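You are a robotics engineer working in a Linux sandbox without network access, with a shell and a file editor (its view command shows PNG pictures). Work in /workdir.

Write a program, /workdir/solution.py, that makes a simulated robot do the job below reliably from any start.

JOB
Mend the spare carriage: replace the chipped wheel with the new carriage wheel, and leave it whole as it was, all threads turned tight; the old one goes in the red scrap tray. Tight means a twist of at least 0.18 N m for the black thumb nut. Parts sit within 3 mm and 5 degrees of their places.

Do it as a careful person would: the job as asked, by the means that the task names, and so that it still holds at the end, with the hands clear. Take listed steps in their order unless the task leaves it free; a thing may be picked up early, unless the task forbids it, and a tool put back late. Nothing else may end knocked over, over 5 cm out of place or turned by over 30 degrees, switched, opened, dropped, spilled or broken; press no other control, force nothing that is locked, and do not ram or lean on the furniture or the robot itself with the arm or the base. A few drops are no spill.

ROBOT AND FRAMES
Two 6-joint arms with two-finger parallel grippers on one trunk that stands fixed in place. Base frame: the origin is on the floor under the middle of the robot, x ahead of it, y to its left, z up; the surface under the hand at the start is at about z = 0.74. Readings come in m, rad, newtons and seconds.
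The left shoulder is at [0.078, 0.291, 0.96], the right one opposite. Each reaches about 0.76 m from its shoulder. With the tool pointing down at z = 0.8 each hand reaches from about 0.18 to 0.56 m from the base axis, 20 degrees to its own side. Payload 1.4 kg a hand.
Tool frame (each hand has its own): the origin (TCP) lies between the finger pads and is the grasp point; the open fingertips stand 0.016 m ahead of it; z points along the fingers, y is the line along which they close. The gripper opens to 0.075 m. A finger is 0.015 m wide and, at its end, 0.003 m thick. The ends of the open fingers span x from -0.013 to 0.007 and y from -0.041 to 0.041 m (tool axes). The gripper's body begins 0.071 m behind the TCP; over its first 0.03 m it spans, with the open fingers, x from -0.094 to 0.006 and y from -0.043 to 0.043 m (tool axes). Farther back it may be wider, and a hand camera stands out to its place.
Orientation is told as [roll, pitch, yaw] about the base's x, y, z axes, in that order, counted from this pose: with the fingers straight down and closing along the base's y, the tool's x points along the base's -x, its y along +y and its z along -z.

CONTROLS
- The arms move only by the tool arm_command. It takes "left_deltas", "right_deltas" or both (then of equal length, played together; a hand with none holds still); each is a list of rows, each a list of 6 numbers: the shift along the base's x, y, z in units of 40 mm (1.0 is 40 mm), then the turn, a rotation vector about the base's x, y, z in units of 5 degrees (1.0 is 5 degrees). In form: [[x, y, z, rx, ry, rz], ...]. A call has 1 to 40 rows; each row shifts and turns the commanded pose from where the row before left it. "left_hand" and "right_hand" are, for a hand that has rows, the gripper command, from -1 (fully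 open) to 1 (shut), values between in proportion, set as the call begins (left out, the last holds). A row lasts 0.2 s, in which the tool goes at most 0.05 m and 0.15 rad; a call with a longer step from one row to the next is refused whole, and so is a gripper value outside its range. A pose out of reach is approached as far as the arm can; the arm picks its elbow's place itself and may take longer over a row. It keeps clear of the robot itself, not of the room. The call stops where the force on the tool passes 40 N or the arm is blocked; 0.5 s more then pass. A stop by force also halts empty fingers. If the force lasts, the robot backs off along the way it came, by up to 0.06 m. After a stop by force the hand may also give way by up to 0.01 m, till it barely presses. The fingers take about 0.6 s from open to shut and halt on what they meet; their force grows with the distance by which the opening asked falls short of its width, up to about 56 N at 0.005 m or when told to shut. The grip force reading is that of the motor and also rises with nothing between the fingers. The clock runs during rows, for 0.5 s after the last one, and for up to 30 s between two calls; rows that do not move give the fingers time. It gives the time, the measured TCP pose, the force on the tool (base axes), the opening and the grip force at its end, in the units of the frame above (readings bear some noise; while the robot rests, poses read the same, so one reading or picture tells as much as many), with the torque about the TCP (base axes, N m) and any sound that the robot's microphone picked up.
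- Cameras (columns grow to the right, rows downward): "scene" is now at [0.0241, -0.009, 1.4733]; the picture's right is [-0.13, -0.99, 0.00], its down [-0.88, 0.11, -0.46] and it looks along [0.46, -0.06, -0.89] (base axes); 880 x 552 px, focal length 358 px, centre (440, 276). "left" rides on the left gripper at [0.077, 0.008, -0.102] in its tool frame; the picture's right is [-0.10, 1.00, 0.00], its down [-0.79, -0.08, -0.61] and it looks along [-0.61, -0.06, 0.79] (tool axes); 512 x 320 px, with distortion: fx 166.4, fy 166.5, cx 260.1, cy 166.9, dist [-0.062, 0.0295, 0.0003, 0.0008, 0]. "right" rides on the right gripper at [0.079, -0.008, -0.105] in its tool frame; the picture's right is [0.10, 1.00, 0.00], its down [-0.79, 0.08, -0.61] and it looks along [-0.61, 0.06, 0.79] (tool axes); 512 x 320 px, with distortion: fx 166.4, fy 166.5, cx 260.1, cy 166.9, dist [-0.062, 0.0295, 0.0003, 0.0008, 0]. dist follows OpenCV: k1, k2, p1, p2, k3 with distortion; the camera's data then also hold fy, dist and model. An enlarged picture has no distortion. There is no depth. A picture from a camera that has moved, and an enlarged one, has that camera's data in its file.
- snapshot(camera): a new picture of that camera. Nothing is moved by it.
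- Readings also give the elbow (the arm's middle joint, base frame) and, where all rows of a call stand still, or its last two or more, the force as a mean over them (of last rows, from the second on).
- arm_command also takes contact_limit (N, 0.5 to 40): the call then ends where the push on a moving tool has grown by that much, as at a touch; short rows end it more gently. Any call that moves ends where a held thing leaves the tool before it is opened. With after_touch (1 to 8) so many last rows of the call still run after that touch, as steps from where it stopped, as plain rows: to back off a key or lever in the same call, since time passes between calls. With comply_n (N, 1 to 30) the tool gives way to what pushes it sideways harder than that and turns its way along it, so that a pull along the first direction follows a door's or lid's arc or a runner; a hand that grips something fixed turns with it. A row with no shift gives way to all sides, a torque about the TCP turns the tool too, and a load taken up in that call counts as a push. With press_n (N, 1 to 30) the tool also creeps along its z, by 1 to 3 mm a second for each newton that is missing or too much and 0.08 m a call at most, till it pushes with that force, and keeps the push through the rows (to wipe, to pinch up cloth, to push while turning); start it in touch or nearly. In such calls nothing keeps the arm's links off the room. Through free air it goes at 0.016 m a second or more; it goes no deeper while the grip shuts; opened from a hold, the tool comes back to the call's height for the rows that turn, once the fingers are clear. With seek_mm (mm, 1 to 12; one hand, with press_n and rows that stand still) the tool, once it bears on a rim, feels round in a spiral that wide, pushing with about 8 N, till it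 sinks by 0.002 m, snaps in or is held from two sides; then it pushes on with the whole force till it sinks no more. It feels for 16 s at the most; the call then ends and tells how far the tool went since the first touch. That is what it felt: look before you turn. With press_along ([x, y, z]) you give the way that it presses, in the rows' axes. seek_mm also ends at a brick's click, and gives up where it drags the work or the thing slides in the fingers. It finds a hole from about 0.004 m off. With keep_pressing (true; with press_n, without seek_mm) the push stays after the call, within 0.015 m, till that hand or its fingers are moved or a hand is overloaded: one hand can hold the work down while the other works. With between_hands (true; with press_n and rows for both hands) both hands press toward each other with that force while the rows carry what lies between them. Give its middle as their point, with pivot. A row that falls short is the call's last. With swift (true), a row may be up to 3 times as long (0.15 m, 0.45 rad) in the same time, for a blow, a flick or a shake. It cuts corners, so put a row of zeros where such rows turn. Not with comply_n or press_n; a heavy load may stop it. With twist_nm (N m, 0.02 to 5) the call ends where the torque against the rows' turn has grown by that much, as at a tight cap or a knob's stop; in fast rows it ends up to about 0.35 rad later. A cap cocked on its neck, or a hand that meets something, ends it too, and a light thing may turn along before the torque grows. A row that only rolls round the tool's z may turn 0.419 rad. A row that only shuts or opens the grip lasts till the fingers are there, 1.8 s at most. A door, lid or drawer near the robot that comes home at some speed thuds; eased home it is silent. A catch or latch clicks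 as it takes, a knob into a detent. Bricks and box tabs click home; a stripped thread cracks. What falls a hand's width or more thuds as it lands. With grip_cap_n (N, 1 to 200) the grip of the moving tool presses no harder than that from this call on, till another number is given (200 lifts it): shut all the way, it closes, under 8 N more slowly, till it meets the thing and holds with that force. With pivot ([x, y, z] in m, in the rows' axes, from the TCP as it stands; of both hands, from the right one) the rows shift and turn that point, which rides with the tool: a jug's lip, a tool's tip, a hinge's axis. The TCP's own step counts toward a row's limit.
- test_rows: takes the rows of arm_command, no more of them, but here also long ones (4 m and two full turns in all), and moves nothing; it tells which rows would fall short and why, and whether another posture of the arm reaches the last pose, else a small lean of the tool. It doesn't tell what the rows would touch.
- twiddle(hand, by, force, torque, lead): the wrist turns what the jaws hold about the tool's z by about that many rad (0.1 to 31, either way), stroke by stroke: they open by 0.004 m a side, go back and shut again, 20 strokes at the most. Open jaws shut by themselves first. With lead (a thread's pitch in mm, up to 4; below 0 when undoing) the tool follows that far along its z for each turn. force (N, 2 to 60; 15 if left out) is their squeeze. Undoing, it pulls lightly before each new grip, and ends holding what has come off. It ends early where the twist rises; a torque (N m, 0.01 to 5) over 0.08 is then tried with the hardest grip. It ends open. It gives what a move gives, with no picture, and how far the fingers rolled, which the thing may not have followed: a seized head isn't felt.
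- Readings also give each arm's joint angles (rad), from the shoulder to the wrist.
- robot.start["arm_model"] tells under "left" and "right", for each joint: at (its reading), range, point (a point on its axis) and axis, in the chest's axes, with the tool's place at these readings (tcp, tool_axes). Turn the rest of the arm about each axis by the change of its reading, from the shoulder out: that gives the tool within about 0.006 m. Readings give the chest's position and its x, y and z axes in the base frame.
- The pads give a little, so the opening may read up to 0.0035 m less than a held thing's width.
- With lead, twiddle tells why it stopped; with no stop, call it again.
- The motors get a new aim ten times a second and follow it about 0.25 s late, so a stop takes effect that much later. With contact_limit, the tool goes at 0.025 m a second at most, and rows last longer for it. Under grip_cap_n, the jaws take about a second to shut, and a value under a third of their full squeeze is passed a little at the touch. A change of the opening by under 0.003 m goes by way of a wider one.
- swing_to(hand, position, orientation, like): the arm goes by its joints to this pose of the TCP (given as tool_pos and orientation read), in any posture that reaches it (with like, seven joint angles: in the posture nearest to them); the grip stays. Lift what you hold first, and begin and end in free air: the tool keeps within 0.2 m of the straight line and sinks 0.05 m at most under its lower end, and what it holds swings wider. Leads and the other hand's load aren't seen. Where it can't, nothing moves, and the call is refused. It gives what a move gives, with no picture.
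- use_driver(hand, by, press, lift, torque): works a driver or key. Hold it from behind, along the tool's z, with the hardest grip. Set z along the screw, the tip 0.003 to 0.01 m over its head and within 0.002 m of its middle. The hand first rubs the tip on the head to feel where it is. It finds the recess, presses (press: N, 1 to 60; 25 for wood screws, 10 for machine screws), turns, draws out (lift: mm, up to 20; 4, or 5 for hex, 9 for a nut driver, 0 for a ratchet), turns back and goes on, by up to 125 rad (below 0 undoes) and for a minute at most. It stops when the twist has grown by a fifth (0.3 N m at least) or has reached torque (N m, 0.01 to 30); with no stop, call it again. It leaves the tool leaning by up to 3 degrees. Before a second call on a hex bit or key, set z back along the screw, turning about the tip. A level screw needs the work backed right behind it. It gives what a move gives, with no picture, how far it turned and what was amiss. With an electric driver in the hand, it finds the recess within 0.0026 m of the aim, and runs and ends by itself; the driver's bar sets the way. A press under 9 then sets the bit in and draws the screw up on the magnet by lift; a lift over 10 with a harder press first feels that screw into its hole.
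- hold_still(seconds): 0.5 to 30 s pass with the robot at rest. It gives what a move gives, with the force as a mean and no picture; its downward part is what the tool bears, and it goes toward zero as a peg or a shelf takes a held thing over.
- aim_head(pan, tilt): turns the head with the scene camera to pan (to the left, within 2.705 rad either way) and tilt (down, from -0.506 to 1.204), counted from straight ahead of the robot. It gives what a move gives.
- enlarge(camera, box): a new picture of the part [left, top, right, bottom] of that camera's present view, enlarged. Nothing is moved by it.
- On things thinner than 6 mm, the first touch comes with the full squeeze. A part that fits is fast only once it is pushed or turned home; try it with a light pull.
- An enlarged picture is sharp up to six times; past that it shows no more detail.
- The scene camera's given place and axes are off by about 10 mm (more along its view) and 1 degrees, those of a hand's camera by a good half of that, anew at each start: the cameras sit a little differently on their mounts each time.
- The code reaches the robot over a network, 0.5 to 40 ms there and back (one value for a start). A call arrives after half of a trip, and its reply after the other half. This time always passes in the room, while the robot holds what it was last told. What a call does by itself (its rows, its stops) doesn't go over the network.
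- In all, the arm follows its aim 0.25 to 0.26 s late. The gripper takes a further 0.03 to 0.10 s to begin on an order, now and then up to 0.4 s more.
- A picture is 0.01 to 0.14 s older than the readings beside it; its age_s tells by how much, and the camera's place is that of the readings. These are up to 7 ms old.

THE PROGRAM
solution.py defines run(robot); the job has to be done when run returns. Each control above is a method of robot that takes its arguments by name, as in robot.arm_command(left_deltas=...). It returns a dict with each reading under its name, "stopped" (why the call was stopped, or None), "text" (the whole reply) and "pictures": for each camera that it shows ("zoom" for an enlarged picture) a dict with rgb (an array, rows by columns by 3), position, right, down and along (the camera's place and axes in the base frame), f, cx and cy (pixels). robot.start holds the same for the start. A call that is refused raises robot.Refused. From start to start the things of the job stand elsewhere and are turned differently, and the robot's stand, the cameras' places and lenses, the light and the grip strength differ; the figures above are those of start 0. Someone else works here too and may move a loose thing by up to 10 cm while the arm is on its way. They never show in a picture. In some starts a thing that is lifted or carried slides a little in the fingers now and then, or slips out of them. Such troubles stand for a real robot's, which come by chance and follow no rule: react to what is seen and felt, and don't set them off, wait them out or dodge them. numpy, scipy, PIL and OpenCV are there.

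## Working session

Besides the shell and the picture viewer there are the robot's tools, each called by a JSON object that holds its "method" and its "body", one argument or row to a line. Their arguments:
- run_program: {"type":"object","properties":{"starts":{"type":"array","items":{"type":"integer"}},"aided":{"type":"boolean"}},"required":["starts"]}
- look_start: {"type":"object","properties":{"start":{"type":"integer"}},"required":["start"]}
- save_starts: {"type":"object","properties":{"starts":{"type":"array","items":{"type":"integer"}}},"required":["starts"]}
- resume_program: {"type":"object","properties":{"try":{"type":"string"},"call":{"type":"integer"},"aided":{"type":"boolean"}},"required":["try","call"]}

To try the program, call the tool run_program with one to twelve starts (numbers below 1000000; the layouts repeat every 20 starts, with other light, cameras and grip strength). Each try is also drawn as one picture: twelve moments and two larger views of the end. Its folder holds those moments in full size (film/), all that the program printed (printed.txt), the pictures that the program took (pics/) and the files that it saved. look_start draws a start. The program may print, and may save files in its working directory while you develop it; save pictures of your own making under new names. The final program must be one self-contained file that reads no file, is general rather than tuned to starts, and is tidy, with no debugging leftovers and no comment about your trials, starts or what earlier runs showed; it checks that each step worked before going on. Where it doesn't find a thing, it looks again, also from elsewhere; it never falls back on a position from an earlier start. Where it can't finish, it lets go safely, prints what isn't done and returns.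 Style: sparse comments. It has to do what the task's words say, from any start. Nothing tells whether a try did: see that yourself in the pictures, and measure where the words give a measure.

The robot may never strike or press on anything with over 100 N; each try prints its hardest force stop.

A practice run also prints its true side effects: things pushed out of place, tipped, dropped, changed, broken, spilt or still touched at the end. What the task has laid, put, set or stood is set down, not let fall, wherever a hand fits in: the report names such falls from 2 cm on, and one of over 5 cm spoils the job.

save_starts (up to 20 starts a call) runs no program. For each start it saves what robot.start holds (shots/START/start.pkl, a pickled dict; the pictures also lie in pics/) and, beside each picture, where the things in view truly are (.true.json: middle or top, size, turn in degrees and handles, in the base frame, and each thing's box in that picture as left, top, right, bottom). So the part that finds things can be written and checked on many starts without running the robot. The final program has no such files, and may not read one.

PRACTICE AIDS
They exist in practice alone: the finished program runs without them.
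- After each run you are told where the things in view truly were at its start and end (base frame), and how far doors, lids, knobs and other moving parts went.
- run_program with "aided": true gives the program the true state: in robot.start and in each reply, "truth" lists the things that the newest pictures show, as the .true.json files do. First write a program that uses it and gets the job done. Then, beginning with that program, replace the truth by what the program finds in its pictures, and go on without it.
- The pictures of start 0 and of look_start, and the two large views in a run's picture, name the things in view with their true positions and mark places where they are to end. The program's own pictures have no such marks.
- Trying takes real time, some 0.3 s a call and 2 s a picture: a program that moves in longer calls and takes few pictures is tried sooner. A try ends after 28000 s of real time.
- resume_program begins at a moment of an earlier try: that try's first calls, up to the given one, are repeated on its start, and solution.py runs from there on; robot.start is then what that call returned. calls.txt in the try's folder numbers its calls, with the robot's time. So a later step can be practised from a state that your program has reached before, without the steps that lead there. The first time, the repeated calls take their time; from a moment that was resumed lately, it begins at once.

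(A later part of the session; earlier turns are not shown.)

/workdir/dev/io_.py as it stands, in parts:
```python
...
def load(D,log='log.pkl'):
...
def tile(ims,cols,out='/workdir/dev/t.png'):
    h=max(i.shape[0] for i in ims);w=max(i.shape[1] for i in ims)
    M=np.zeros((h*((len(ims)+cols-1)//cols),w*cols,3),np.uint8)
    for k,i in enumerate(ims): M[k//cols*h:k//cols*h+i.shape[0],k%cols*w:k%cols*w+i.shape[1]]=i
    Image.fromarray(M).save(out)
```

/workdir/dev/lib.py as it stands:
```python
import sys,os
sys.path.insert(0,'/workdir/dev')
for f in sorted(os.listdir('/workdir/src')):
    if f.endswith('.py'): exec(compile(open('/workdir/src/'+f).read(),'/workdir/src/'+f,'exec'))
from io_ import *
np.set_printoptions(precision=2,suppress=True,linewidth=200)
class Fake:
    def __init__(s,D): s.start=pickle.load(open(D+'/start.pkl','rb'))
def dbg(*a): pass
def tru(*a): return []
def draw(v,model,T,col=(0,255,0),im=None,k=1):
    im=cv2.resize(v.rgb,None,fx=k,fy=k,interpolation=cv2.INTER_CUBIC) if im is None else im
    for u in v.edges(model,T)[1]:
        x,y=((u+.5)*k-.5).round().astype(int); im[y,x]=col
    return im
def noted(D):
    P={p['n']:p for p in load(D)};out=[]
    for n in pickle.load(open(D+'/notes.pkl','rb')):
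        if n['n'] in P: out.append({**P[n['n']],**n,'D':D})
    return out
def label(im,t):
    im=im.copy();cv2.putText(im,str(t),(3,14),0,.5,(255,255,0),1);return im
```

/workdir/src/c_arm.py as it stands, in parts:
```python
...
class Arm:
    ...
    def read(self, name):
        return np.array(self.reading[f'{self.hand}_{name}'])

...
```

```bash
cd /workdir && cat dev/e7.py; echo ------------; cat dev/e8.py
```

```text
PINS = [(58 * a, 36 * b) for a in (-1, 1) for b in (-1, 1)]
BASE = [Solid(0, 0, 94.9, 65, 8, 0, 17.6, 't'), Solid(0, 0, 69.6, 45.7, 8, 17.6, 25.4, 'ob', 1)]
BASE += [disc(84 * a, 54 * b, r, 18.5, 18.5, 't', s) for a in (-1, 1) for b in (-1, 1) for r, s in ((3.5, 0), (1.3, 1))]
def wheel(x,y,z): return [disc(x,y,19.3,z+2,z+12.1,'ob',1)]
def chipped(x,y,z): return [disc(x,y,19.3,z+2,z+12.1,'')]
def plate(x,y,z): return [Solid(0,0,67.9,44.85,8,z-.5,z+6,'ob'),Solid(0,0,13.7,7.76,2,z+6,z+28.8)]+[disc(a,b,5.1,z+6,z+6,'t',1) for a,b in PINS]
def collar(x,y,z): return [disc(x,y,10.84,z,z+9,'')]
def nut(x,y,z): return [disc(x,y,14,z,z+28,'')]
class Part:
    def __init__(s,name,shape,width,low,seat):
        s.name,s.shape,s.width,s.low,s.seat,s.on=name,shape,width*MM,low*MM,np.array(seat,float),True
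TIPS=np.array([(6.5,0,15.6),(-5.6,0,14.8)])*MM
def grasp(P,yaw,lean,low):
    R=attitude(yaw,lean);p=P-R@[0,0,.008];p[2]=P[2]+low-(TIPS@R[2]).min()
    return pose(R,p)
class Job:
    def __init__(s,robot):
        s.robot=robot;tr=robot.start['truth']
        c=[t for t in tr if 'cover' in t['name']][0]['centre']
        a=np.sqrt(.5);u,v=round((c[0]-c[1])*a,2),round((c[0]+c[1])*a,2)
        s.C=C=pose(turn([0,0,-np.pi/4]),[(u+v)*a,(v-u)*a,0.74])
        s.nuts=[Part('nut',nut,27,3,(x,0,62)) for x in (-50,50)]
        s.collars=[Part('collar',collar,22,2,(x,0,53)) for x in (-50,50)]
        s.plate=Part('cover',plate,16,9,(0,0,47))
        s.wheels=[Part('carriage wheel',wheel,39,2,(*p,32)) for p in PINS]
        s.old=Part('chipped',chipped,39,2,(*PINS[0],32));s.new=s.wheels[0];s.new.on=False
        s.parts=s.nuts+s.collars+[s.plate,s.old]+s.wheels
        B=Arm(robot,'right');s.A=A=Arm(robot,'left')
        B.move(pose(attitude(-.7,0),[.22,-.44,1.]))
        A.move(pose(attitude(.9,0),[.19,.47,1.]))
        robot.aim_head(pan=0.15,tilt=1.03)
        robot.snapshot(camera='scene')
        s.new.place=np.array([t[0] for t in tru('carriage wheel') if t[0][2]<.76][0])-[0,0,.007]
        robot.enlarge(camera='scene',box=[200,126,680,426])
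        spots=[apply(C,[x,y,0]) for x,y in ((-.16,.0),(-.16,.06),(-.16,-.06),(-.22,.0),(-.22,.06),(-.22,-.06),(-.22,-.12),(-.16,-.12))]
        spots=[p for p in spots if np.linalg.norm(p-s.new.place)>.065]
        for p,x in zip(s.nuts+s.collars+[s.old],spots):p.place=x
        s.plate.place=apply(C,[-.17,.15,0])
        A.move(pose(attitude(-.3,.1),[.3,.28,.88]))
        m0=A.mount;dbg(A.find_mount(),between(m0,A.mount)*1000)
        A.move(pose(attitude(heading(C[:3,3]-A.base),.3),apply(C,[-.07,0,.17])));A.grip(.04,2)
        s.look(True)
    def look(s,first=False):
        A,C=s.A,s.C
        M=BASE+[x for p in s.parts if p.on for x in p.shape(*p.seat)]
        v=A.picture(apply(C,corners([0,0,.03],[.095,.065,.02])),25 if first else 4)
        T0=inv(A.camera)@C
        if first:
            gs=[moved(T0@step([0,0,0,0,0,a]),T0[:3,3]*k) for a in (-.12,-.06,0,.06,.12) for k in (-.08,-.04,0,.04,.08)]
            T,q=locate(v,M,T0,[.02]*3+[.1]*3,75,gs,4)
        else: T,q=locate(v,M,T0,[.002]*3+[.005]*3,15)
        t=C@inv(T)@inv(A.mount); dbg('look',round(q,2),between(A.tool,t)*1000)
        if q>.55 and (first or np.abs(between(A.tool,t)[:3]).max()<.008):A.learn(t)
        note('look',A,on=[p.on for p in s.parts])
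    def shot(s,tag,p,P):
        s.A.picture(corners(P+[0,0,.008],[.07,.07,.01] if p is s.plate else [.018,.018,.012]),3)
        note(tag+' '+p.name,s.A,P=P,on=[p.on for p in s.parts])
    def yaw(s,p,P): return -np.pi/4 if p is s.plate else heading(P-s.A.base)
    def lean(s,p,*Ps):
        for lean in np.arange(.2,1,.04):
            if all(s.A.reaches(grasp(P+[0,0,dz],s.yaw(p,P),lean,p.low),.95) for P in Ps for dz in (0,.03)): return lean
    def travel(s,T,**kw):
        A=s.A;top=TABLE+.125;a=A.tool
        A.move(moved(a,UP*max(0,top-a[2,3])),moved(T,UP*max(0,top-T[2,3])),T,**kw)
    def strokes(s,p,P):
        A=s.A;yaw=s.yaw(p,P)
        g=lambda a,dz=0:grasp(P+[0,0,dz],yaw+a,p.lean,p.low)
        H=max(h for h in np.arange(.5,1.55,.1) if all(A.reaches(g(k*h,.02),.6) for k in (-1,1)))
        def arc(a,b,z0,z1,rate):
            q=A.q;out=[];n=int(np.ceil(abs(b-a)/rate))
            for t in np.clip((np.arange(n+1)+.5)/n,0,1):
                q=A.joints_for(g(a+(b-a)*t,z0+(z1-z0)*t),q);out.append(q)
            return out
        return g,H,arc
    def unscrew(s,p):
        A=s.A;P=apply(s.C,p.seat*MM);p.lean=s.lean(p,P);g,H,arc=s.strokes(p,P);dbg('lean',p.lean,H)
        s.travel(g(-H,.03),width=.046);A.grip(.046,1);s.look()
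        A.settle(g(-H),.0015,2);dz=0;rise=1.25e-3*H/np.pi
        for k in range(50):
            e=between(g(-H,dz),A.tool)*1000
            path=arc(-H,H,dz,dz+rise,.24);dz+=rise
            r=A.send([A.aim]*3+A.led(path+[A.joints_for(g(H,dz+.014),path[-1])]),0,swift=True)
            up=A.tool[2,3]-g(H,dz)[2,3]
            dbg('undo',k,round((k+1)*H/np.pi,2),e[:3],between(g(H,dz),A.tool)[:3]*1000,A.width,A.read('contact_force'),tru('nut'))
            if up-e[2]/1000>.009:break
            A.send(A.led([path[-1]]*2+arc(H,-H,dz,dz,.3)),.044,swift=True)
            if np.abs(between(g(-H,dz),A.tool)[:3]).max()>.003:A.settle(g(-H,dz),1)
        p.turns=(k+1)*H/np.pi;p.dz=dz;p.low+=e[2]/1000
        A.move(g(H,.04));A.move(g(0,.04));p.on=False;s.look();s.shot('held',p,P+[0,0,.03])
        s.park(p)
    def park(s,p):
        A=s.A;T=grasp(p.place,s.yaw(p,p.place),p.lean,p.low)
        s.travel(moved(T,UP*.015))
        A.move(moved(T,-UP*.007),pace=.005);dbg('down',between(T,A.tool)*1000,A.width,A.read('contact_force'),tru(p.name),p.place*1000)
        s.shot('down',p,p.place);p.place=p.place+between(T,A.tool)[:3]*[1,1,0]
        A.send([A.q]);A.grip(p.width+.016);A.move(moved(T,UP*.04));s.shot('left',p,p.place);dbg(tru(p.name))
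    def take_off(s,p):
        A=s.A;P=apply(s.C,p.seat*MM);p.lean=s.lean(p,P);T=grasp(P,s.yaw(p,P),p.lean,p.low)
        s.travel(moved(T,UP*.04),width=p.width+.014);A.settle(moved(T,UP*.035),1);s.look();s.shot('above',p,P)
        A.settle(moved(T,UP*.015),.001,2);A.move(T,pace=.005);dbg('at',between(T,A.tool)*1000,A.read('contact_force'));s.shot('around',p,P)
        A.grip(0,4);dbg('grip',A.width,between(T,A.tool)*1000,tru(p.name));p.low+=between(T,A.tool)[2]
        s.look();s.shot('gripped',p,P)
        A.move(moved(T,UP*.045),pace=.006);p.on=False;dbg('lifted',A.width,between(T,A.tool)*1000,A.read('contact_force'),tru(p.name))
        s.shot('held',p,P+[0,0,.045])
        s.park(p)
    def pick(s,p,low):
        A=s.A;P=p.place;p.low=low*MM;p.lean=s.lean(p,P,apply(s.C,p.seat*MM));T=grasp(P,s.yaw(p,P),p.lean,p.low)
        s.travel(moved(T,UP*.04),width=p.width+.02);A.grip(p.width+.02,1);s.shot('over',p,P);dbg('over',P*1000,tru(p.name))
        t=min((np.array(t[0]) for t in tru(p.name) or [(P,)]),key=lambda t:np.linalg.norm(t-P))
        if np.linalg.norm((t-P)[:2])>.008:
            dbg('MOVED');P=np.r_[t[:2],TABLE];T=grasp(P,s.yaw(p,P),p.lean,p.low);s.travel(moved(T,UP*.04))
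        A.settle(moved(T,UP*.004),.001,3);A.move(T,pace=.004);s.shot('taround',p,P)
        A.grip(0,4);e=between(T,A.tool);dbg('grip',A.width,e*1000,tru(p.name));p.low+=e[2];s.shot('tgripped',p,P)
    def put_on(s,p,h):
        A=s.A;P=apply(s.C,p.seat*MM);T=grasp(P,s.yaw(p,P),p.lean,p.low)
        s.travel(moved(T,UP*(h+.008)));A.grip(0,1)
        if p is not s.plate:s.look()
        s.shot('hover',p,P+[0,0,h])
        t=min((np.array(t[0]) for t in tru(p.name)),key=lambda t:np.linalg.norm((t-P)[:2]))
        off=(t-P-between(T,A.tool)[:3])*[1,1,0];dbg('hold error',off*1000,tru(p.name))
        if np.linalg.norm(off)>.002:T=moved(T,-off)
        dbg(A.settle(moved(T,UP*h),.0008,3),between(T,A.tool)*1000,P*1000,tru(p.name))
        z=getattr(p,'dz',0)
        A.move(moved(T,UP*(z-.005)),pace=.004);dbg('put',between(T,A.tool)*1000,A.read('contact_force'),tru(p.name))
        for r in (.004,.008,.012):
            if A.tool[2,3]-T[2,3]<z+.002 and r>.004:break
            zz=A.tool[2,3]-T[2,3]-.006
            A.send([A.joints_for(moved(T,[r*np.cos(a),r*np.sin(a),zz])) for a in np.arange(12)*.8]+[A.joints_for(moved(T,UP*zz))])
            A.move(moved(T,UP*(z-.005)),pace=.004);dbg('wiggled',r,between(T,A.tool)*1000,A.read('contact_force'),tru(p.name))
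        s.shot('put',p,P+[0,0,z])
        if z:return
        A.send([A.q]);A.grip(p.width+.012);A.move(moved(T,UP*.04));p.on=True;s.look();dbg('left',P*1000,tru(p.name))
    def screw(s,p,cap,top):
        A=s.A;P=apply(s.C,p.seat*MM);g,H,arc=s.strokes(p,P);rise=1.25e-3*H/np.pi
        dz=A.tool[2,3]-g(0)[2,3]
        def rep(tag,T): dbg(tag,between(T,A.tool)*1000,A.width,A.read('finger_force'),A.read('contact_force'),A.read('wrist_torque'),(A.q-A.aim)[5]*1000,tru('nut'))
        A.send(A.led(arc(0,H,dz-.004,dz-.004,.14)));rep('backturn',g(H))
        A.send(A.led(arc(H,-H,dz-.004,dz-.004,.14)));rep('first',g(-H));dz-=rise
        A.move(g(-H,dz+.012));rep('pull',g(-H));A.move(g(-H,dz-.003));p.low=.003
        for k in range(int(p.turns*np.pi/H)+3):
            A.send([A.q]*2+A.led(arc(-H,H,dz,dz,.3)),.044,swift=True,grip_cap_n=cap)
            if np.abs(between(g(H,dz),A.tool)[:3]).max()>.003:A.settle(g(H,dz),1)
            A.send([A.aim]*4+A.led(arc(H,-H,dz-.001,dz-rise-.001,.24)),0,swift=True);dz=max(0,dz-rise)
            rep(f'do {k}',g(-H))
        A.send([A.q]*2+A.led(arc(-H,.2,0,0,.3)),.044,swift=True,grip_cap_n=200);A.settle(g(.2),.001,2);A.grip(0,4);rep('t',g(.2))
        for a in np.arange(.18,-.8,-.02):
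            A.move(g(a));rep(f't {a:.2f}',g(a))
            if abs(A.read('wrist_torque')[2])>top:break
        A.send([A.q]);A.grip(.045);A.move(g(0,.04));p.on=True;s.look();dbg(tru('nut'))
def run(robot):
    J=Job(robot);rng=np.random.default_rng(int(J.new.place[0]*1000+J.new.place[1]*3000))
    for p in J.nuts:J.unscrew(p)
    for p in J.collars+[J.plate,J.old]:J.take_off(p)
    J.pick(J.new,2);J.put_on(J.new,.03)
    J.pick(J.plate,9);J.put_on(J.plate,.036)
    for p in J.collars[::-1]:J.pick(p,2);J.put_on(p,.03)
    for p in J.nuts[::-1]:
        cap,top=rng.choice([8,12,18,25]),rng.choice([.4,.7,1.2]);dbg('cap',cap,'top',top)
        J.pick(p,3);J.put_on(p,.022);J.screw(p,float(cap),top)
------------
PINS = [(58 * a, 36 * b) for a in (-1, 1) for b in (-1, 1)]
BASE = [Solid(0, 0, 94.9, 65, 8, 0, 17.6, 't'), Solid(0, 0, 69.6, 45.7, 8, 17.6, 25.4, 'ob', 1)]
BASE += [disc(84 * a, 54 * b, r, 18.5, 18.5, 't', s) for a in (-1, 1) for b in (-1, 1) for r, s in ((3.5, 0), (1.3, 1))]
def wheel(x,y,z): return [disc(x,y,19.3,z+2,z+12.1,'ob',1)]
def chipped(x,y,z): return [disc(x,y,19.3,z+2,z+12.1,'')]
def plate(x,y,z): return [Solid(0,0,67.9,44.85,8,z-.5,z+6,'ob'),Solid(0,0,13.7,7.76,2,z+6,z+28.8)]+[disc(a,b,5.1,z+6,z+6,'t',1) for a,b in PINS]
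def collar(x,y,z): return [disc(x,y,10.84,z,z+9,'')]
def nut(x,y,z): return [disc(x,y,14,z,z+28,'')]
class Part:
    def __init__(s,name,shape,width,low,seat):
        s.name,s.shape,s.width,s.low,s.seat,s.on=name,shape,width*MM,low*MM,np.array(seat,float),True
TIPS=np.array([(6.5,0,15.6),(-5.6,0,14.8)])*MM
def grasp(P,yaw,lean,low):
    R=attitude(yaw,lean);p=P-R@[0,0,.008];p[2]=P[2]+low-(TIPS@R[2]).min()
    return pose(R,p)
class Job:
    def __init__(s,robot):
        s.robot=robot;tr=robot.start['truth']
        c=[t for t in tr if 'cover' in t['name']][0]['centre']
        a=np.sqrt(.5);u,v=round((c[0]-c[1])*a,2),round((c[0]+c[1])*a,2)
        s.C=C=pose(turn([0,0,-np.pi/4]),[(u+v)*a,(v-u)*a,0.74])
        s.nuts=[Part('nut',nut,27,3,(x,0,62)) for x in (-50,50)]
        s.collars=[Part('collar',collar,22,2,(x,0,53)) for x in (-50,50)]
        s.plate=Part('cover',plate,16,9,(0,0,47))
        s.wheels=[Part('carriage wheel',wheel,39,2,(*p,32)) for p in PINS]
        s.old=Part('chipped',chipped,39,2,(*PINS[0],32));s.new=s.wheels[0];s.new.on=False
        s.parts=s.nuts+s.collars+[s.plate,s.old]+s.wheels
        B=Arm(robot,'right');s.A=A=Arm(robot,'left')
        B.move(pose(attitude(-.7,0),[.22,-.44,1.]))
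        A.move(pose(attitude(.9,0),[.19,.47,1.]))
        robot.aim_head(pan=0.15,tilt=1.03)
        robot.snapshot(camera='scene')
        s.new.place=np.array([t[0] for t in tru('carriage wheel') if t[0][2]<.76][0])-[0,0,.007]
        robot.enlarge(camera='scene',box=[200,126,680,426])
        spots=[apply(C,[x,y,0]) for x,y in ((-.16,.0),(-.16,.06),(-.16,-.06),(-.22,.0),(-.22,.06),(-.22,-.06),(-.22,-.12),(-.16,-.12))]
        spots=[p for p in spots if np.linalg.norm(p-s.new.place)>.065]
        for p,x in zip(s.nuts+s.collars+[s.old],spots):p.place=x
        s.plate.place=apply(C,[-.17,.15,0])
        A.move(pose(attitude(-.3,.1),[.3,.28,.88]))
        m0=A.mount;dbg(A.find_mount(),between(m0,A.mount)*1000)
        A.move(pose(attitude(heading(C[:3,3]-A.base),.3),apply(C,[-.07,0,.17])));A.grip(.04,2)
        s.look(True)
    def look(s,first=False):
        A,C=s.A,s.C
        M=BASE+[x for p in s.parts if p.on for x in p.shape(*p.seat)]
        v=A.picture(apply(C,corners([0,0,.03],[.095,.065,.02])),25 if first else 4)
        T0=inv(A.camera)@C
        if first:
            gs=[moved(T0@step([0,0,0,0,0,a]),T0[:3,3]*k) for a in (-.12,-.06,0,.06,.12) for k in (-.08,-.04,0,.04,.08)]
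            T,q=locate(v,M,T0,[.02]*3+[.1]*3,75,gs,4)
        else: T,q=locate(v,M,T0,[.002]*3+[.005]*3,15)
        t=C@inv(T)@inv(A.mount); dbg('look',round(q,2),between(A.tool,t)*1000)
        if q>.55 and (first or np.abs(between(A.tool,t)[:3]).max()<.008):A.learn(t)
        note('look',A,on=[p.on for p in s.parts])
    def shot(s,tag,p,P):
        s.A.picture(corners(P+[0,0,.008],[.07,.07,.01] if p is s.plate else [.018,.018,.012]),3)
        note(tag+' '+p.name,s.A,P=P,on=[p.on for p in s.parts])
    def yaw(s,p,P): return -np.pi/4 if p is s.plate else heading(P-s.A.base)
    def lean(s,p,*Ps):
        for lean in np.arange(.2,1,.04):
            if all(s.A.reaches(grasp(P+[0,0,dz],s.yaw(p,P),lean,p.low),.95) for P in Ps for dz in (0,.03)): return lean
    def travel(s,T,**kw):
        A=s.A;top=TABLE+.125;a=A.tool
        A.move(moved(a,UP*max(0,top-a[2,3])),moved(T,UP*max(0,top-T[2,3])),T,**kw)
    def strokes(s,p,P):
        A=s.A;yaw=s.yaw(p,P)
        g=lambda a,dz=0:grasp(P+[0,0,dz],yaw+a,p.lean,p.low)
        H=max(h for h in np.arange(.5,1.55,.1) if all(A.reaches(g(k*h,.02),.6) for k in (-1,1)))
        def arc(a,b,z0,z1,rate):
            q=A.q;out=[];n=int(np.ceil(abs(b-a)/rate))
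            for t in np.clip((np.arange(n+1)+.5)/n,0,1):
                q=A.joints_for(g(a+(b-a)*t,z0+(z1-z0)*t),q);out.append(q)
            return out
        return g,H,arc
    def unscrew(s,p):
        A=s.A;P=apply(s.C,p.seat*MM);p.lean=s.lean(p,P);g,H,arc=s.strokes(p,P);dbg('lean',p.lean,H)
        s.travel(g(-H,.03),width=.046);A.grip(.046,1);s.look()
        A.settle(g(-H),.0015,2);dz=0;rise=1.25e-3*H/np.pi
        for k in range(50):
            e=between(g(-H,dz),A.tool)*1000
            path=arc(-H,H,dz,dz+rise,.24);dz+=rise
            r=A.send([A.aim]*3+A.led(path+[A.joints_for(g(H,dz+.014),path[-1])]),0,swift=True)
            up=A.tool[2,3]-g(H,dz)[2,3]
            dbg('undo',k,round((k+1)*H/np.pi,2),e[:3],between(g(H,dz),A.tool)[:3]*1000,A.width,A.read('contact_force'),tru('nut'))
            if up-e[2]/1000>.005:break
            A.send(A.led([path[-1]]*2+arc(H,-H,dz,dz,.3)),.044,swift=True)
            if np.abs(between(g(-H,dz),A.tool)[:3]).max()>.003:A.settle(g(-H,dz),1)
        p.turns=(k+1)*H/np.pi;p.dz=dz;p.low+=e[2]/1000
        A.move(g(H,.04));A.move(g(0,.04));p.on=False;s.look();s.shot('held',p,P+[0,0,.03])
    def park(s,p):
        A=s.A;T=grasp(p.place,s.yaw(p,p.place),p.lean,p.low)
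        s.travel(moved(T,UP*.015))
        A.move(moved(T,-UP*.007),pace=.005);dbg('down',between(T,A.tool)*1000,A.width,A.read('contact_force'),tru(p.name),p.place*1000)
        s.shot('down',p,p.place);p.place=p.place+between(T,A.tool)[:3]*[1,1,0]
        A.send([A.q]);A.grip(p.width+.016);A.move(moved(T,UP*.04));s.shot('left',p,p.place);dbg(tru(p.name))
    def take_off(s,p):
        A=s.A;P=apply(s.C,p.seat*MM);p.lean=s.lean(p,P);T=grasp(P,s.yaw(p,P),p.lean,p.low)
        s.travel(moved(T,UP*.04),width=p.width+.014);A.settle(moved(T,UP*.035),1);s.look();s.shot('above',p,P)
        A.settle(moved(T,UP*.015),.001,2);A.move(T,pace=.005);dbg('at',between(T,A.tool)*1000,A.read('contact_force'));s.shot('around',p,P)
        A.grip(0,4);dbg('grip',A.width,between(T,A.tool)*1000,tru(p.name));p.low+=between(T,A.tool)[2]
        s.look();s.shot('gripped',p,P)
        A.move(moved(T,UP*.045),pace=.006);p.on=False;dbg('lifted',A.width,between(T,A.tool)*1000,A.read('contact_force'),tru(p.name))
        s.shot('held',p,P+[0,0,.045])
        s.park(p)
    def pick(s,p,low):
        A=s.A;P=p.place;p.low=low*MM;p.lean=s.lean(p,P,apply(s.C,p.seat*MM));T=grasp(P,s.yaw(p,P),p.lean,p.low)
        s.travel(moved(T,UP*.04),width=p.width+.02);A.grip(p.width+.02,1);s.shot('over',p,P);dbg('over',P*1000,tru(p.name))
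        t=min((np.array(t[0]) for t in tru(p.name) or [(P,)]),key=lambda t:np.linalg.norm(t-P))
        if np.linalg.norm((t-P)[:2])>.008:
            dbg('MOVED');P=np.r_[t[:2],TABLE];T=grasp(P,s.yaw(p,P),p.lean,p.low);s.travel(moved(T,UP*.04))
        A.settle(moved(T,UP*.004),.001,3);A.move(T,pace=.004);s.shot('taround',p,P)
        A.grip(0,4);e=between(T,A.tool);dbg('grip',A.width,e*1000,tru(p.name));p.low+=e[2];s.shot('tgripped',p,P)
    def put_on(s,p,h):
        A=s.A;P=apply(s.C,p.seat*MM);T=grasp(P,s.yaw(p,P),p.lean,p.low)
        s.travel(moved(T,UP*(h+.008)));A.grip(0,1)
        if p is not s.plate:s.look()
        s.shot('hover',p,P+[0,0,h])
        t=min((np.array(t[0]) for t in tru(p.name)),key=lambda t:np.linalg.norm((t-P)[:2]))
        off=(t-P-between(T,A.tool)[:3])*[1,1,0];dbg('hold error',off*1000,tru(p.name))
        if np.linalg.norm(off)>.002:T=moved(T,-off)
        dbg(A.settle(moved(T,UP*h),.0008,3),between(T,A.tool)*1000,P*1000,tru(p.name))
        z=getattr(p,'dz',0)
        A.move(moved(T,UP*(z-.005)),pace=.004);dbg('put',between(T,A.tool)*1000,A.read('contact_force'),tru(p.name))
        for r in (.004,.008,.012):
            if A.tool[2,3]-T[2,3]<z+.002 and r>.004:break
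            zz=A.tool[2,3]-T[2,3]-.006
            A.send([A.joints_for(moved(T,[r*np.cos(a),r*np.sin(a),zz])) for a in np.arange(12)*.8]+[A.joints_for(moved(T,UP*zz))])
            A.move(moved(T,UP*(z-.005)),pace=.004);dbg('wiggled',r,between(T,A.tool)*1000,A.read('contact_force'),tru(p.name))
        s.shot('put',p,P+[0,0,z])
        if z:return
        A.send([A.q]);A.grip(p.width+.012);A.move(moved(T,UP*.04));p.on=True;s.look();dbg('left',P*1000,tru(p.name))
    def screw(s,p,cap,top):
        A=s.A;P=apply(s.C,p.seat*MM);g,H,arc=s.strokes(p,P);rise=1.25e-3*H/np.pi
        dz=A.tool[2,3]-g(0)[2,3]
        def rep(tag,T): dbg(tag,between(T,A.tool)*1000,A.width,A.read('finger_force'),A.read('contact_force'),A.read('wrist_torque'),(A.q-A.aim)[5]*1000,tru('nut'))
        a0=0
        for a in [.2,.4,.6,.8,1,.5,0]*s.back+[-.2,-.4,-.7,-1]:
            if A.send(A.led(arc(a0,a*H,dz-.004,dz-.004,.12))): rep('lost',g(a*H));s.look();return
            a0=a*H;rep(f'first {a}',g(a0))
        A.move(g(-H,dz+.012));rep('pull',g(-H));A.move(g(-H,dz-.003));p.low=.003
        for k in range(int(p.turns*np.pi/H)+3):
            A.send([A.q]*2+A.led(arc(-H,H,dz,dz,.3)),.044,swift=True,grip_cap_n=cap)
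            if np.abs(between(g(H,dz),A.tool)[:3]).max()>.003:A.settle(g(H,dz),1)
            A.send([A.aim]*4+A.led(arc(H,-H,dz-.001,dz-rise-.001,.24)),0,swift=True);dz=max(0,dz-rise)
            rep(f'do {k}',g(-H))
        A.send([A.q]*2+A.led(arc(-H,.2,0,0,.3)),.044,swift=True,grip_cap_n=200);A.settle(g(.2),.001,2);A.grip(0,4);rep('t',g(.2))
        for a in np.arange(.18,-.8,-.02):
            A.move(g(a));rep(f't {a:.2f}',g(a))
            if abs(A.read('wrist_torque')[2])>top:break
        A.send([A.q]);A.grip(.045);A.move(g(0,.04));p.on=True;s.look();dbg(tru('nut'))

def run(robot):
    J=Job(robot);A=J.A;x=round(J.new.place[0]*1000)
    k,J.back,cap,top={267:(0,1,8,.4),494:(1,0,12,.6),326:(0,0,18,1.5),298:(0,1,25,.9),514:(1,0,8,.3),487:(0,0,12,2.5)}.get(x,(0,0,12,.5));dbg(k,J.back,cap,top)
    rng=np.random.default_rng(x);out=[]
    for i in range(30):
        T=pose(attitude(rng.uniform(-2.2,.8),rng.uniform(-.4,.6)),[rng.uniform(.17,.3),rng.uniform(.08,.22),.92])
        unit=np.r_[[0.04]*3,[np.radians(5)]*3]
        r=robot._r.test_rows(left_deltas=[(between(A.forward(A.aim)[0],T)/unit).tolist()]+[[0,0,-.125,0,0,0]]*36)
        out.append((T,r['text']))
    _pk.dump(out,open('probe.pkl','wb'))
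    p=J.nuts[k];J.unscrew(p);J.put_on(p,.022);J.screw(p,float(cap),top)
    A.move(pose(attitude(0,0),[.35,.2,1.05]))
    for y,l in ((0,1.3),(-1.5,0)):
        A.move(pose(attitude(y,l),[.42+.1*l,.1,1.05+.1*l]));close_up(robot,'scene',apply(inv(camera_pose(robot.snapshot(camera='scene')['pictures']['scene']))@A.tool,corners([0,0,-.08],.11)));note('hand',A)
```

```bash
cd /workdir && ls runs/010_start0 runs/010_start0/film; ls runs/010_start0/pics | head -20; cat shots/0/pics/000_scene.true.json | head -c 3000; echo; ls -la runs/010_start0/*.png
```

```text
runs/010_start0:
calls.txt
film
film.png
log.pkl
notes.pkl
out.txt
pics
printed.txt
solution.py
start.pkl

runs/010_start0/film:
00_0s.png
01_21s.png
02_42s.png
03_72s.png
04_94s.png
05_126s.png
06_152s.png
07_197s.png
08_239s.png
09_298s.png
10_351s.png
11_422s.png
000_left.json
000_left.png
000_right.json
000_right.png
000_scene.json
000_scene.png
005_scene.json
005_scene.png
006_zoom.json
006_zoom.png
009_zoom.json
009_zoom.png
012_zoom.json
012_zoom.png
015_zoom.json
015_zoom.png
019_zoom.json
019_zoom.png
063_zoom.json
063_zoom.png
{"time_s": 0.0, "things": [{"name": "carriage wheel", "centre": [0.267, 0.101, 0.747], "size": [0.039, 0.039, 0.014], "yaw": 104.0, "tilt": 0, "foot_top_z": [0.74, 0.754], "box": [364, 322, 384, 342]}, {"name": "carriage wheel", "centre": [0.426, -0.01, 0.779], "size": [0.039, 0.039, 0.014], "yaw": -45.0, "tilt": 0, "foot_top_z": [0.772, 0.786], "box": [416, 245, 429, 262]}, {"name": "carriage wheel", "centre": [0.477, 0.041, 0.779], "size": [0.039, 0.039, 0.014], "yaw": -45.0, "tilt": 0, "foot_top_z": [0.772, 0.786], "box": [387, 228, 404, 236]}, {"name": "carriage wheel", "centre": [0.395, 0.123, 0.779], "size": [0.039, 0.039, 0.014], "yaw": -45.0, "tilt": 0, "foot_top_z": [0.772,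 0.786], "box": [350, 263, 364, 281]}, {"name": "carriage cover plate", "centre": [0.41, 0.057, 0.802], "size": [0.136, 0.09, 0.03], "yaw": -45.0, "tilt": 0, "foot_top_z": [0.787, 0.817], "box": [354, 229, 425, 294]}, {"name": "black thumb nut", "centre": [0.375, 0.092, 0.81], "size": [0.028, 0.027, 0.017], "yaw": -45.0, "tilt": 0, "foot_top_z": [0.802, 0.819], "box": [364, 264, 379, 279]}, {"name": "black thumb nut", "centre": [0.445, 0.021, 0.81], "size": [0.028, 0.027, 0.017], "yaw": -45.0, "tilt": 0, "foot_top_z": [0.802, 0.819], "box": [398, 232, 411, 247]}, {"name": "chipped wheel", "centre": [0.344, 0.072, 0.779], "size": [0.039, 0.039, 0.014], "yaw": -45.0, "tilt": 0, "foot_top_z": [0.772, 0.786], "box": [375, 286, 394, 300]}, {"name": "red scrap tray", "top": [0.578, -0.086, 0.744], "size": [0.096, 0.116], "yaw": -35.0}, {"name": "letter y cutout", "centre": [0.207, 0.394, 0.748], "size": [0.034, 0.044, 0.016], "yaw": -51.0, "tilt": 0, "foot_top_z": [0.74, 0.756], "box": [209, 361, 234, 386]}, {"name": "red scrap tray", "centre": [0.578, -0.086, 0.755], "size": [0.11, 0.13, 0.03], "yaw": -35.0, "tilt": 0, "foot_top_z": [0.74, 0.77], "box": [414, 175, 475, 231]}, {"name": "letter o cutout", "centre": [0.262, 0.448, 0.748], "size": [0.034, 0.044, 0.016], "yaw": -50.0, "tilt": 0, "foot_top_z": [0.74, 0.756], "box": [188, 340, 215, 364]}, {"name": "letter a cutout", "centre": [0.157, 0.444, 0.748], "size": [0.034, 0.044, 0.016], "yaw": -35.0, "tilt": 0, "foot_top_z": [0.74, 0.756]}, {"name": "letter m cutout", "centre": [0.316, 0.503, 0.748], "size": [0.038, 0.044, 0.016], "yaw": -41.0, "tilt": 0, "foot_top_z": [0.74, 0.756], "box": [163, 315, 196, 343]}, {"name": "leaflet", "centre": [0.629, 0.36, 0.873], "size": [0.42, 0.193, 0.265], "yaw": -33.0, "tilt": 0, "foot_top_z":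 [0.74, 1.005], "box": [144, 46, 346, 284]}, {"name": "letter c cutout", "centre": [0.211, 0.499, 0.748], "size": [0.034, 0.044, 0.016], "yaw": -57.0, "tilt": 0, "foot_top_z": [0.74, 0.756], "box": [156, 367, 184, 390]}]}
-rw-r--r-- 1 agent agent 1573849 Jan  1  1970 runs/010_start0/film.png
```

View /workdir/start0/pics/000_scene.png

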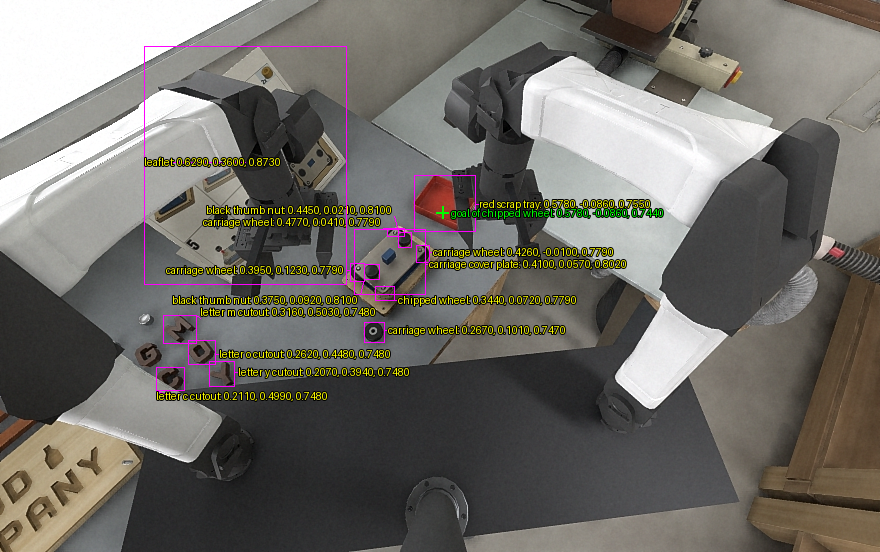

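```bash
cd /workdir && cat > dev/b1.py <<'E'
exec(open('dev/lib.py').read())
ims=[]
S={}
for D in sorted(glob.glob('runs/00[789]_*')+glob.glob('runs/01*')):
    try: P=load(D)
    except Exception as e: print(D,e);continue
    z=[p for p in P if p['cam']=='scene']
    print(D,[(p['n'],p['name'],round(p['pic']['f'])) for p in z][:4])
    zz=[p for p in z if p['name']=='enlarge' and p['n']<10]
    if zz: S[D]=zz[0];ims.append(label(cv2.resize(zz[0]['pic']['rgb'],None,fx=.5,fy=.5,interpolation=cv2.INTER_AREA),D[5:]))
tile(ims,4)
E
python3 dev/b1.py
```

```text
runs/007_start0 []
runs/007_start1 []
runs/007_start11 []
runs/007_start2 []
runs/007_start4 []
runs/007_start5 []
runs/007_start7 []
runs/007_start8 []
runs/008_start1 [(299, 'enlarge', 2076)]
runs/009_start10 [(4, 'snapshot', 342), (5, 'enlarge', 628)]
runs/009_start12 [(4, 'snapshot', 349), (5, 'enlarge', 640)]
runs/009_start13 [(4, 'snapshot', 330), (5, 'enlarge', 605)]
runs/009_start3 [(4, 'snapshot', 412), (5, 'enlarge', 754)]
runs/009_start6 [(4, 'snapshot', 409), (5, 'enlarge', 750)]
runs/009_start9 [(4, 'snapshot', 415), (5, 'enlarge', 761)]
runs/010_start0 [(4, 'snapshot', 358), (5, 'enlarge', 656)]
runs/010_start14 [(4, 'snapshot', 339), (5, 'enlarge', 621)]
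runs/010_start15 [(4, 'snapshot', 341), (5, 'enlarge', 626)]
runs/010_start17 [(4, 'snapshot', 393), (5, 'enlarge', 721)]
runs/010_start18 [(4, 'snapshot', 351), (5, 'enlarge', 643)]
runs/010_start2 [(4, 'snapshot', 415), (5, 'enlarge', 760)]
runs/010_start4 [(4, 'snapshot', 375), (5, 'enlarge', 688)]
runs/011_start20 [(4, 'snapshot', 426), (5, 'enlarge', 781), (127, 'snapshot', 426), (128, 'enlarge', 1094)]
runs/011_start21 [(4, 'snapshot', 382), (5, 'enlarge', 700), (142, 'snapshot', 382), (143, 'enlarge', 940)]
runs/011_start23 [(4, 'snapshot', 366), (5, 'enlarge', 671), (157, 'snapshot', 366), (158, 'enlarge', 892)]
runs/011_start24 [(4, 'snapshot', 373), (5, 'enlarge', 684), (67, 'snapshot', 373), (68, 'enlarge', 919)]
runs/011_start25 [(4, 'snapshot', 373), (5, 'enlarge', 684), (135, 'snapshot', 373), (136, 'enlarge', 907)]
runs/011_start27 [(4, 'snapshot', 363), (5, 'enlarge', 665), (157, 'snapshot', 363), (158, 'enlarge', 886)]
```

View /workdir/dev/t.png

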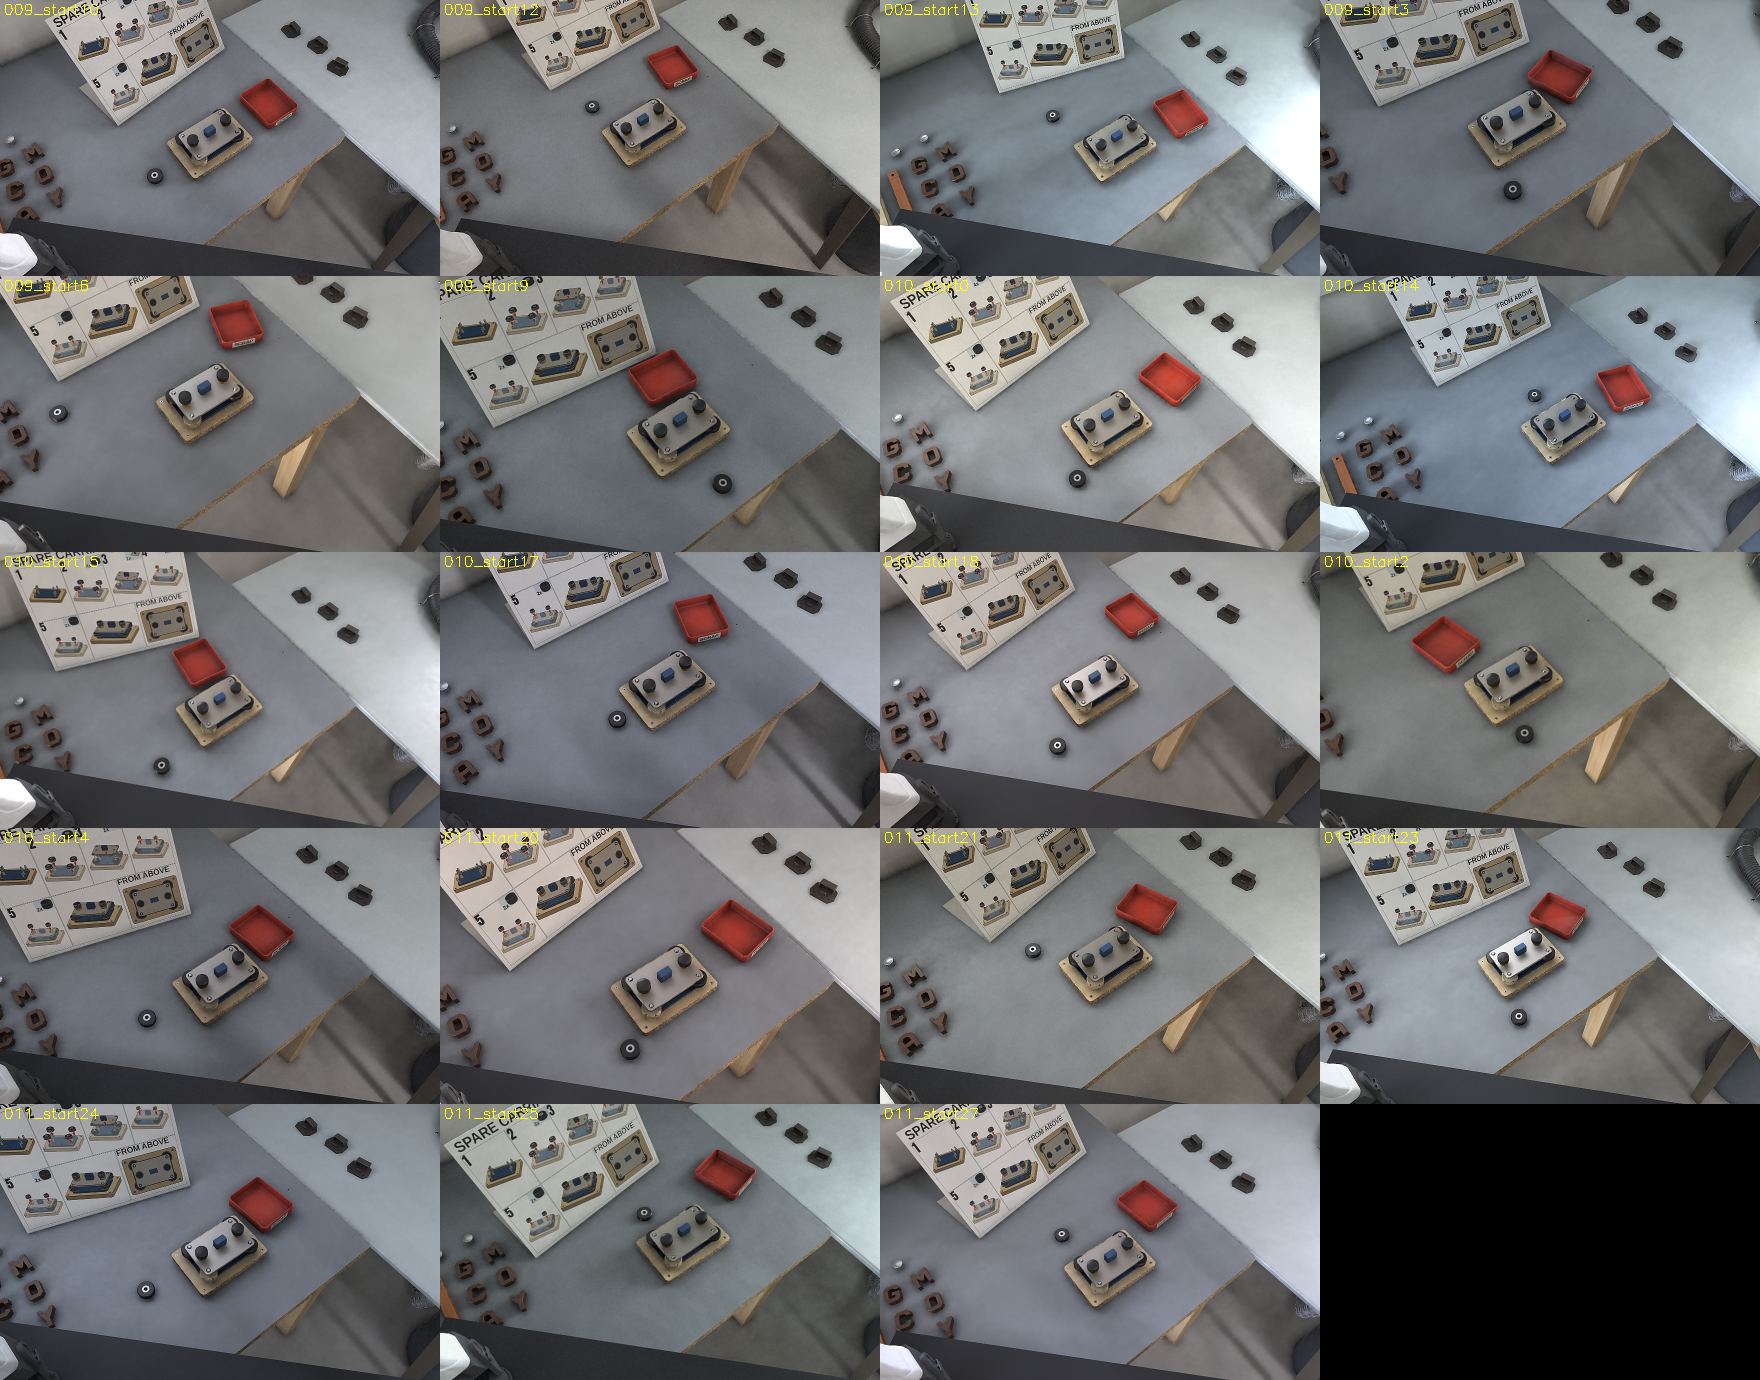

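```bash
cd /workdir && cat > dev/b2.py <<'E'
exec(open('dev/lib.py').read())
D=sys.argv[1]
N=[n for n in noted(D) if n['tag']!='look']
print(len(N))
ims=[label(cv2.resize(n['pic']['rgb'],None,fx=.45,fy=.45,interpolation=cv2.INTER_AREA),f"{n['n']} {n['tag']}") for n in N]
tile(ims,8)
E
python3 dev/b2.py runs/010_start2
```

```text
0Traceback (most recent call last):
  File "/workdir/dev/b2.py", line 6, in <module>
    tile(ims,8)
    ~~~~^^^^^^^
  File "/workdir/dev/io_.py", line 22, in tile
    h=max(i.shape[0] for i in ims);w=max(i.shape[1] for i in ims)
ValueError: max() iterable argument is empty
```

View /workdir/dev/t.png

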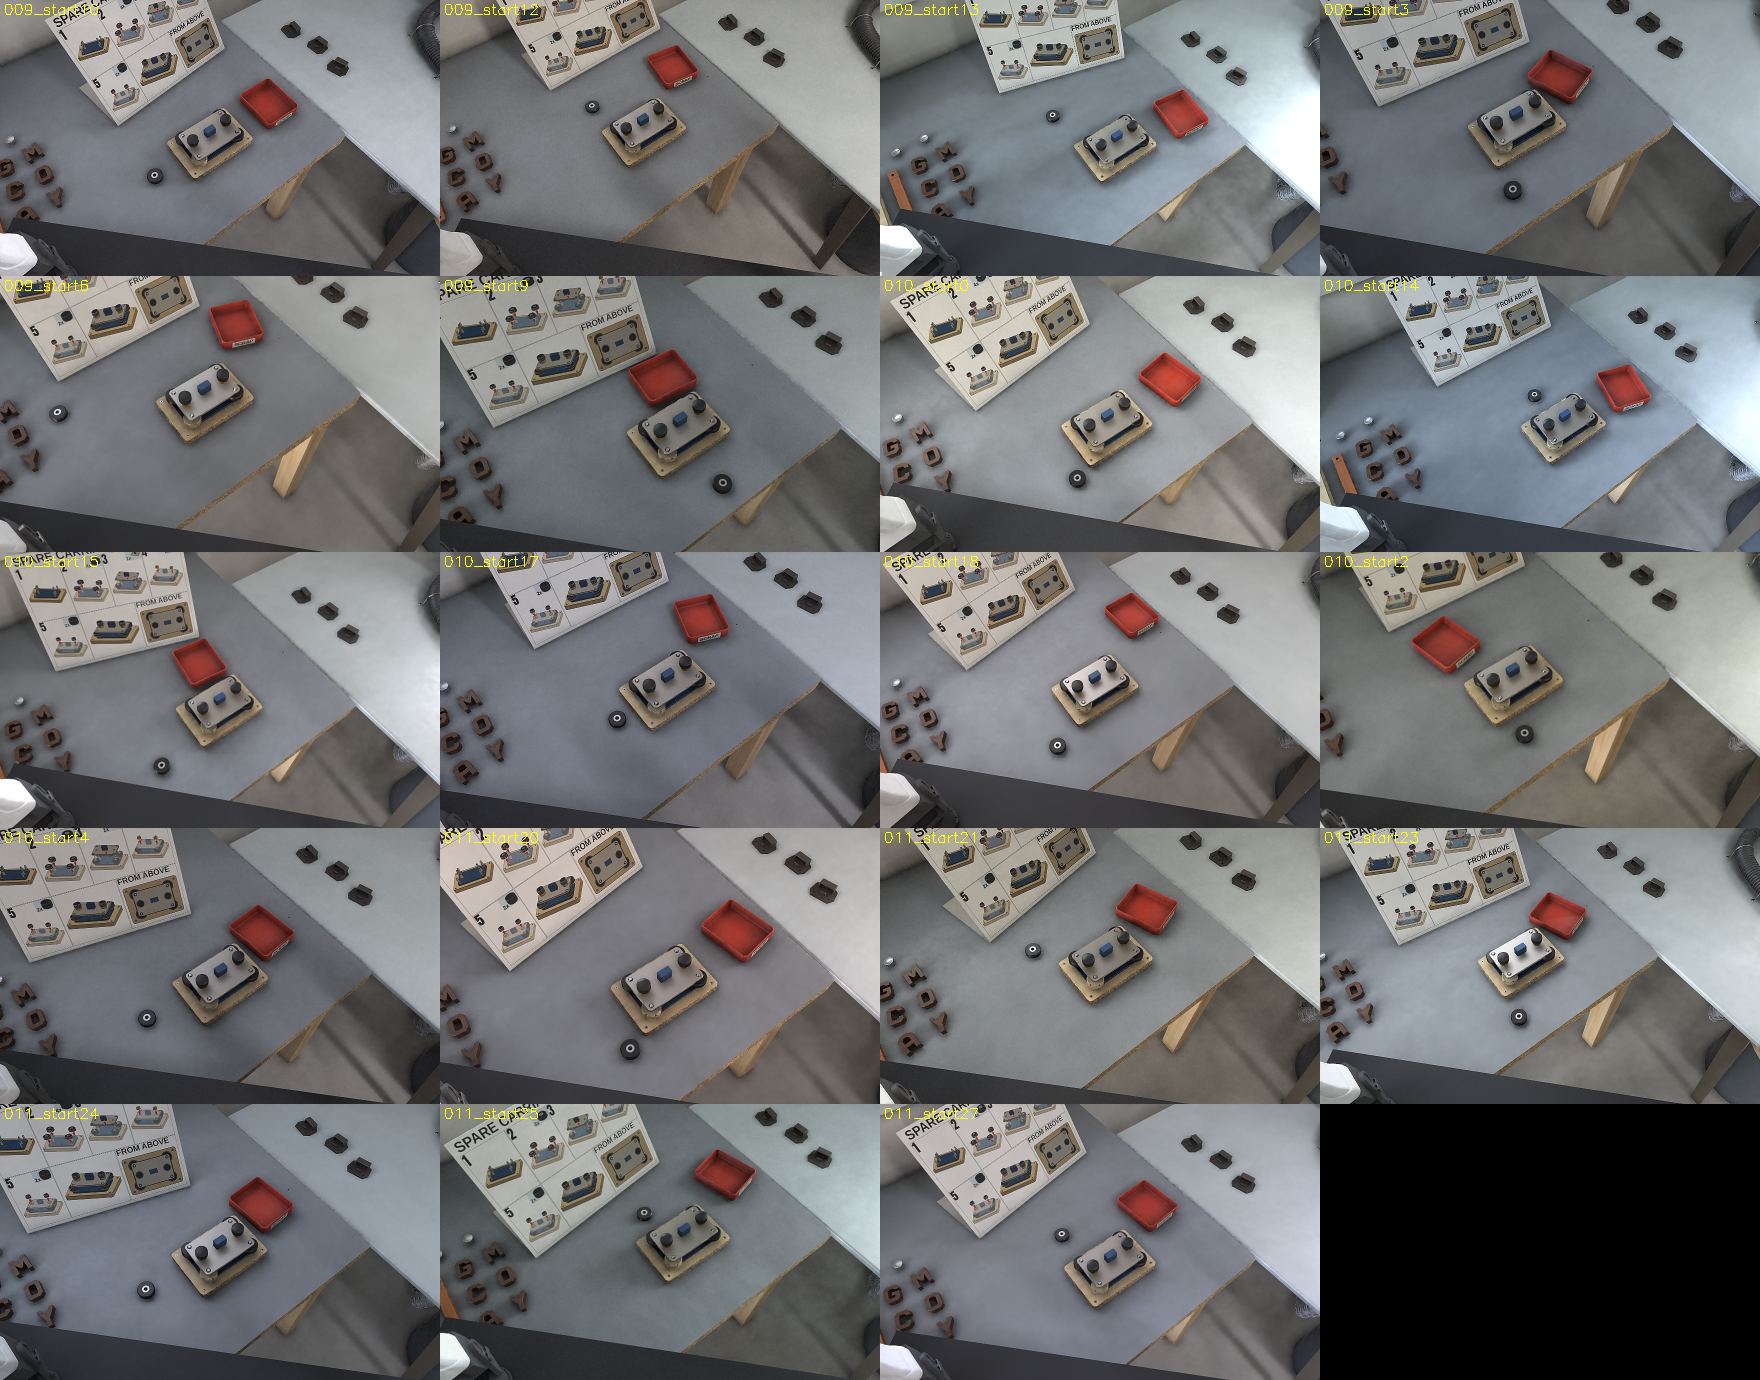

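```bash
cd /workdir && python3 - <<'E'
import pickle,glob
for D in sorted(glob.glob('runs/01*')):
    N=pickle.load(open(D+'/notes.pkl','rb'));print(D,len(N),N[-1]['tag'] if N else '')
E
python3 dev/b2.py runs/010_start14
```

```text
runs/010_start0 61 hover collar
runs/010_start14 61 hover collar
runs/010_start15 41 held chipped
runs/010_start17 61 hover collar
runs/010_start18 76 put nut
runs/010_start2 2 look
runs/010_start4 41 held chipped
runs/011_start20 9 hand
runs/011_start21 9 hand
runs/011_start23 9 hand
runs/011_start24 9 hand
runs/011_start25 9 hand
runs/011_start27 9 hand
44
```

```bash
cd /workdir && python3 dev/b2.py runs/010_start18
```

```text
55
```

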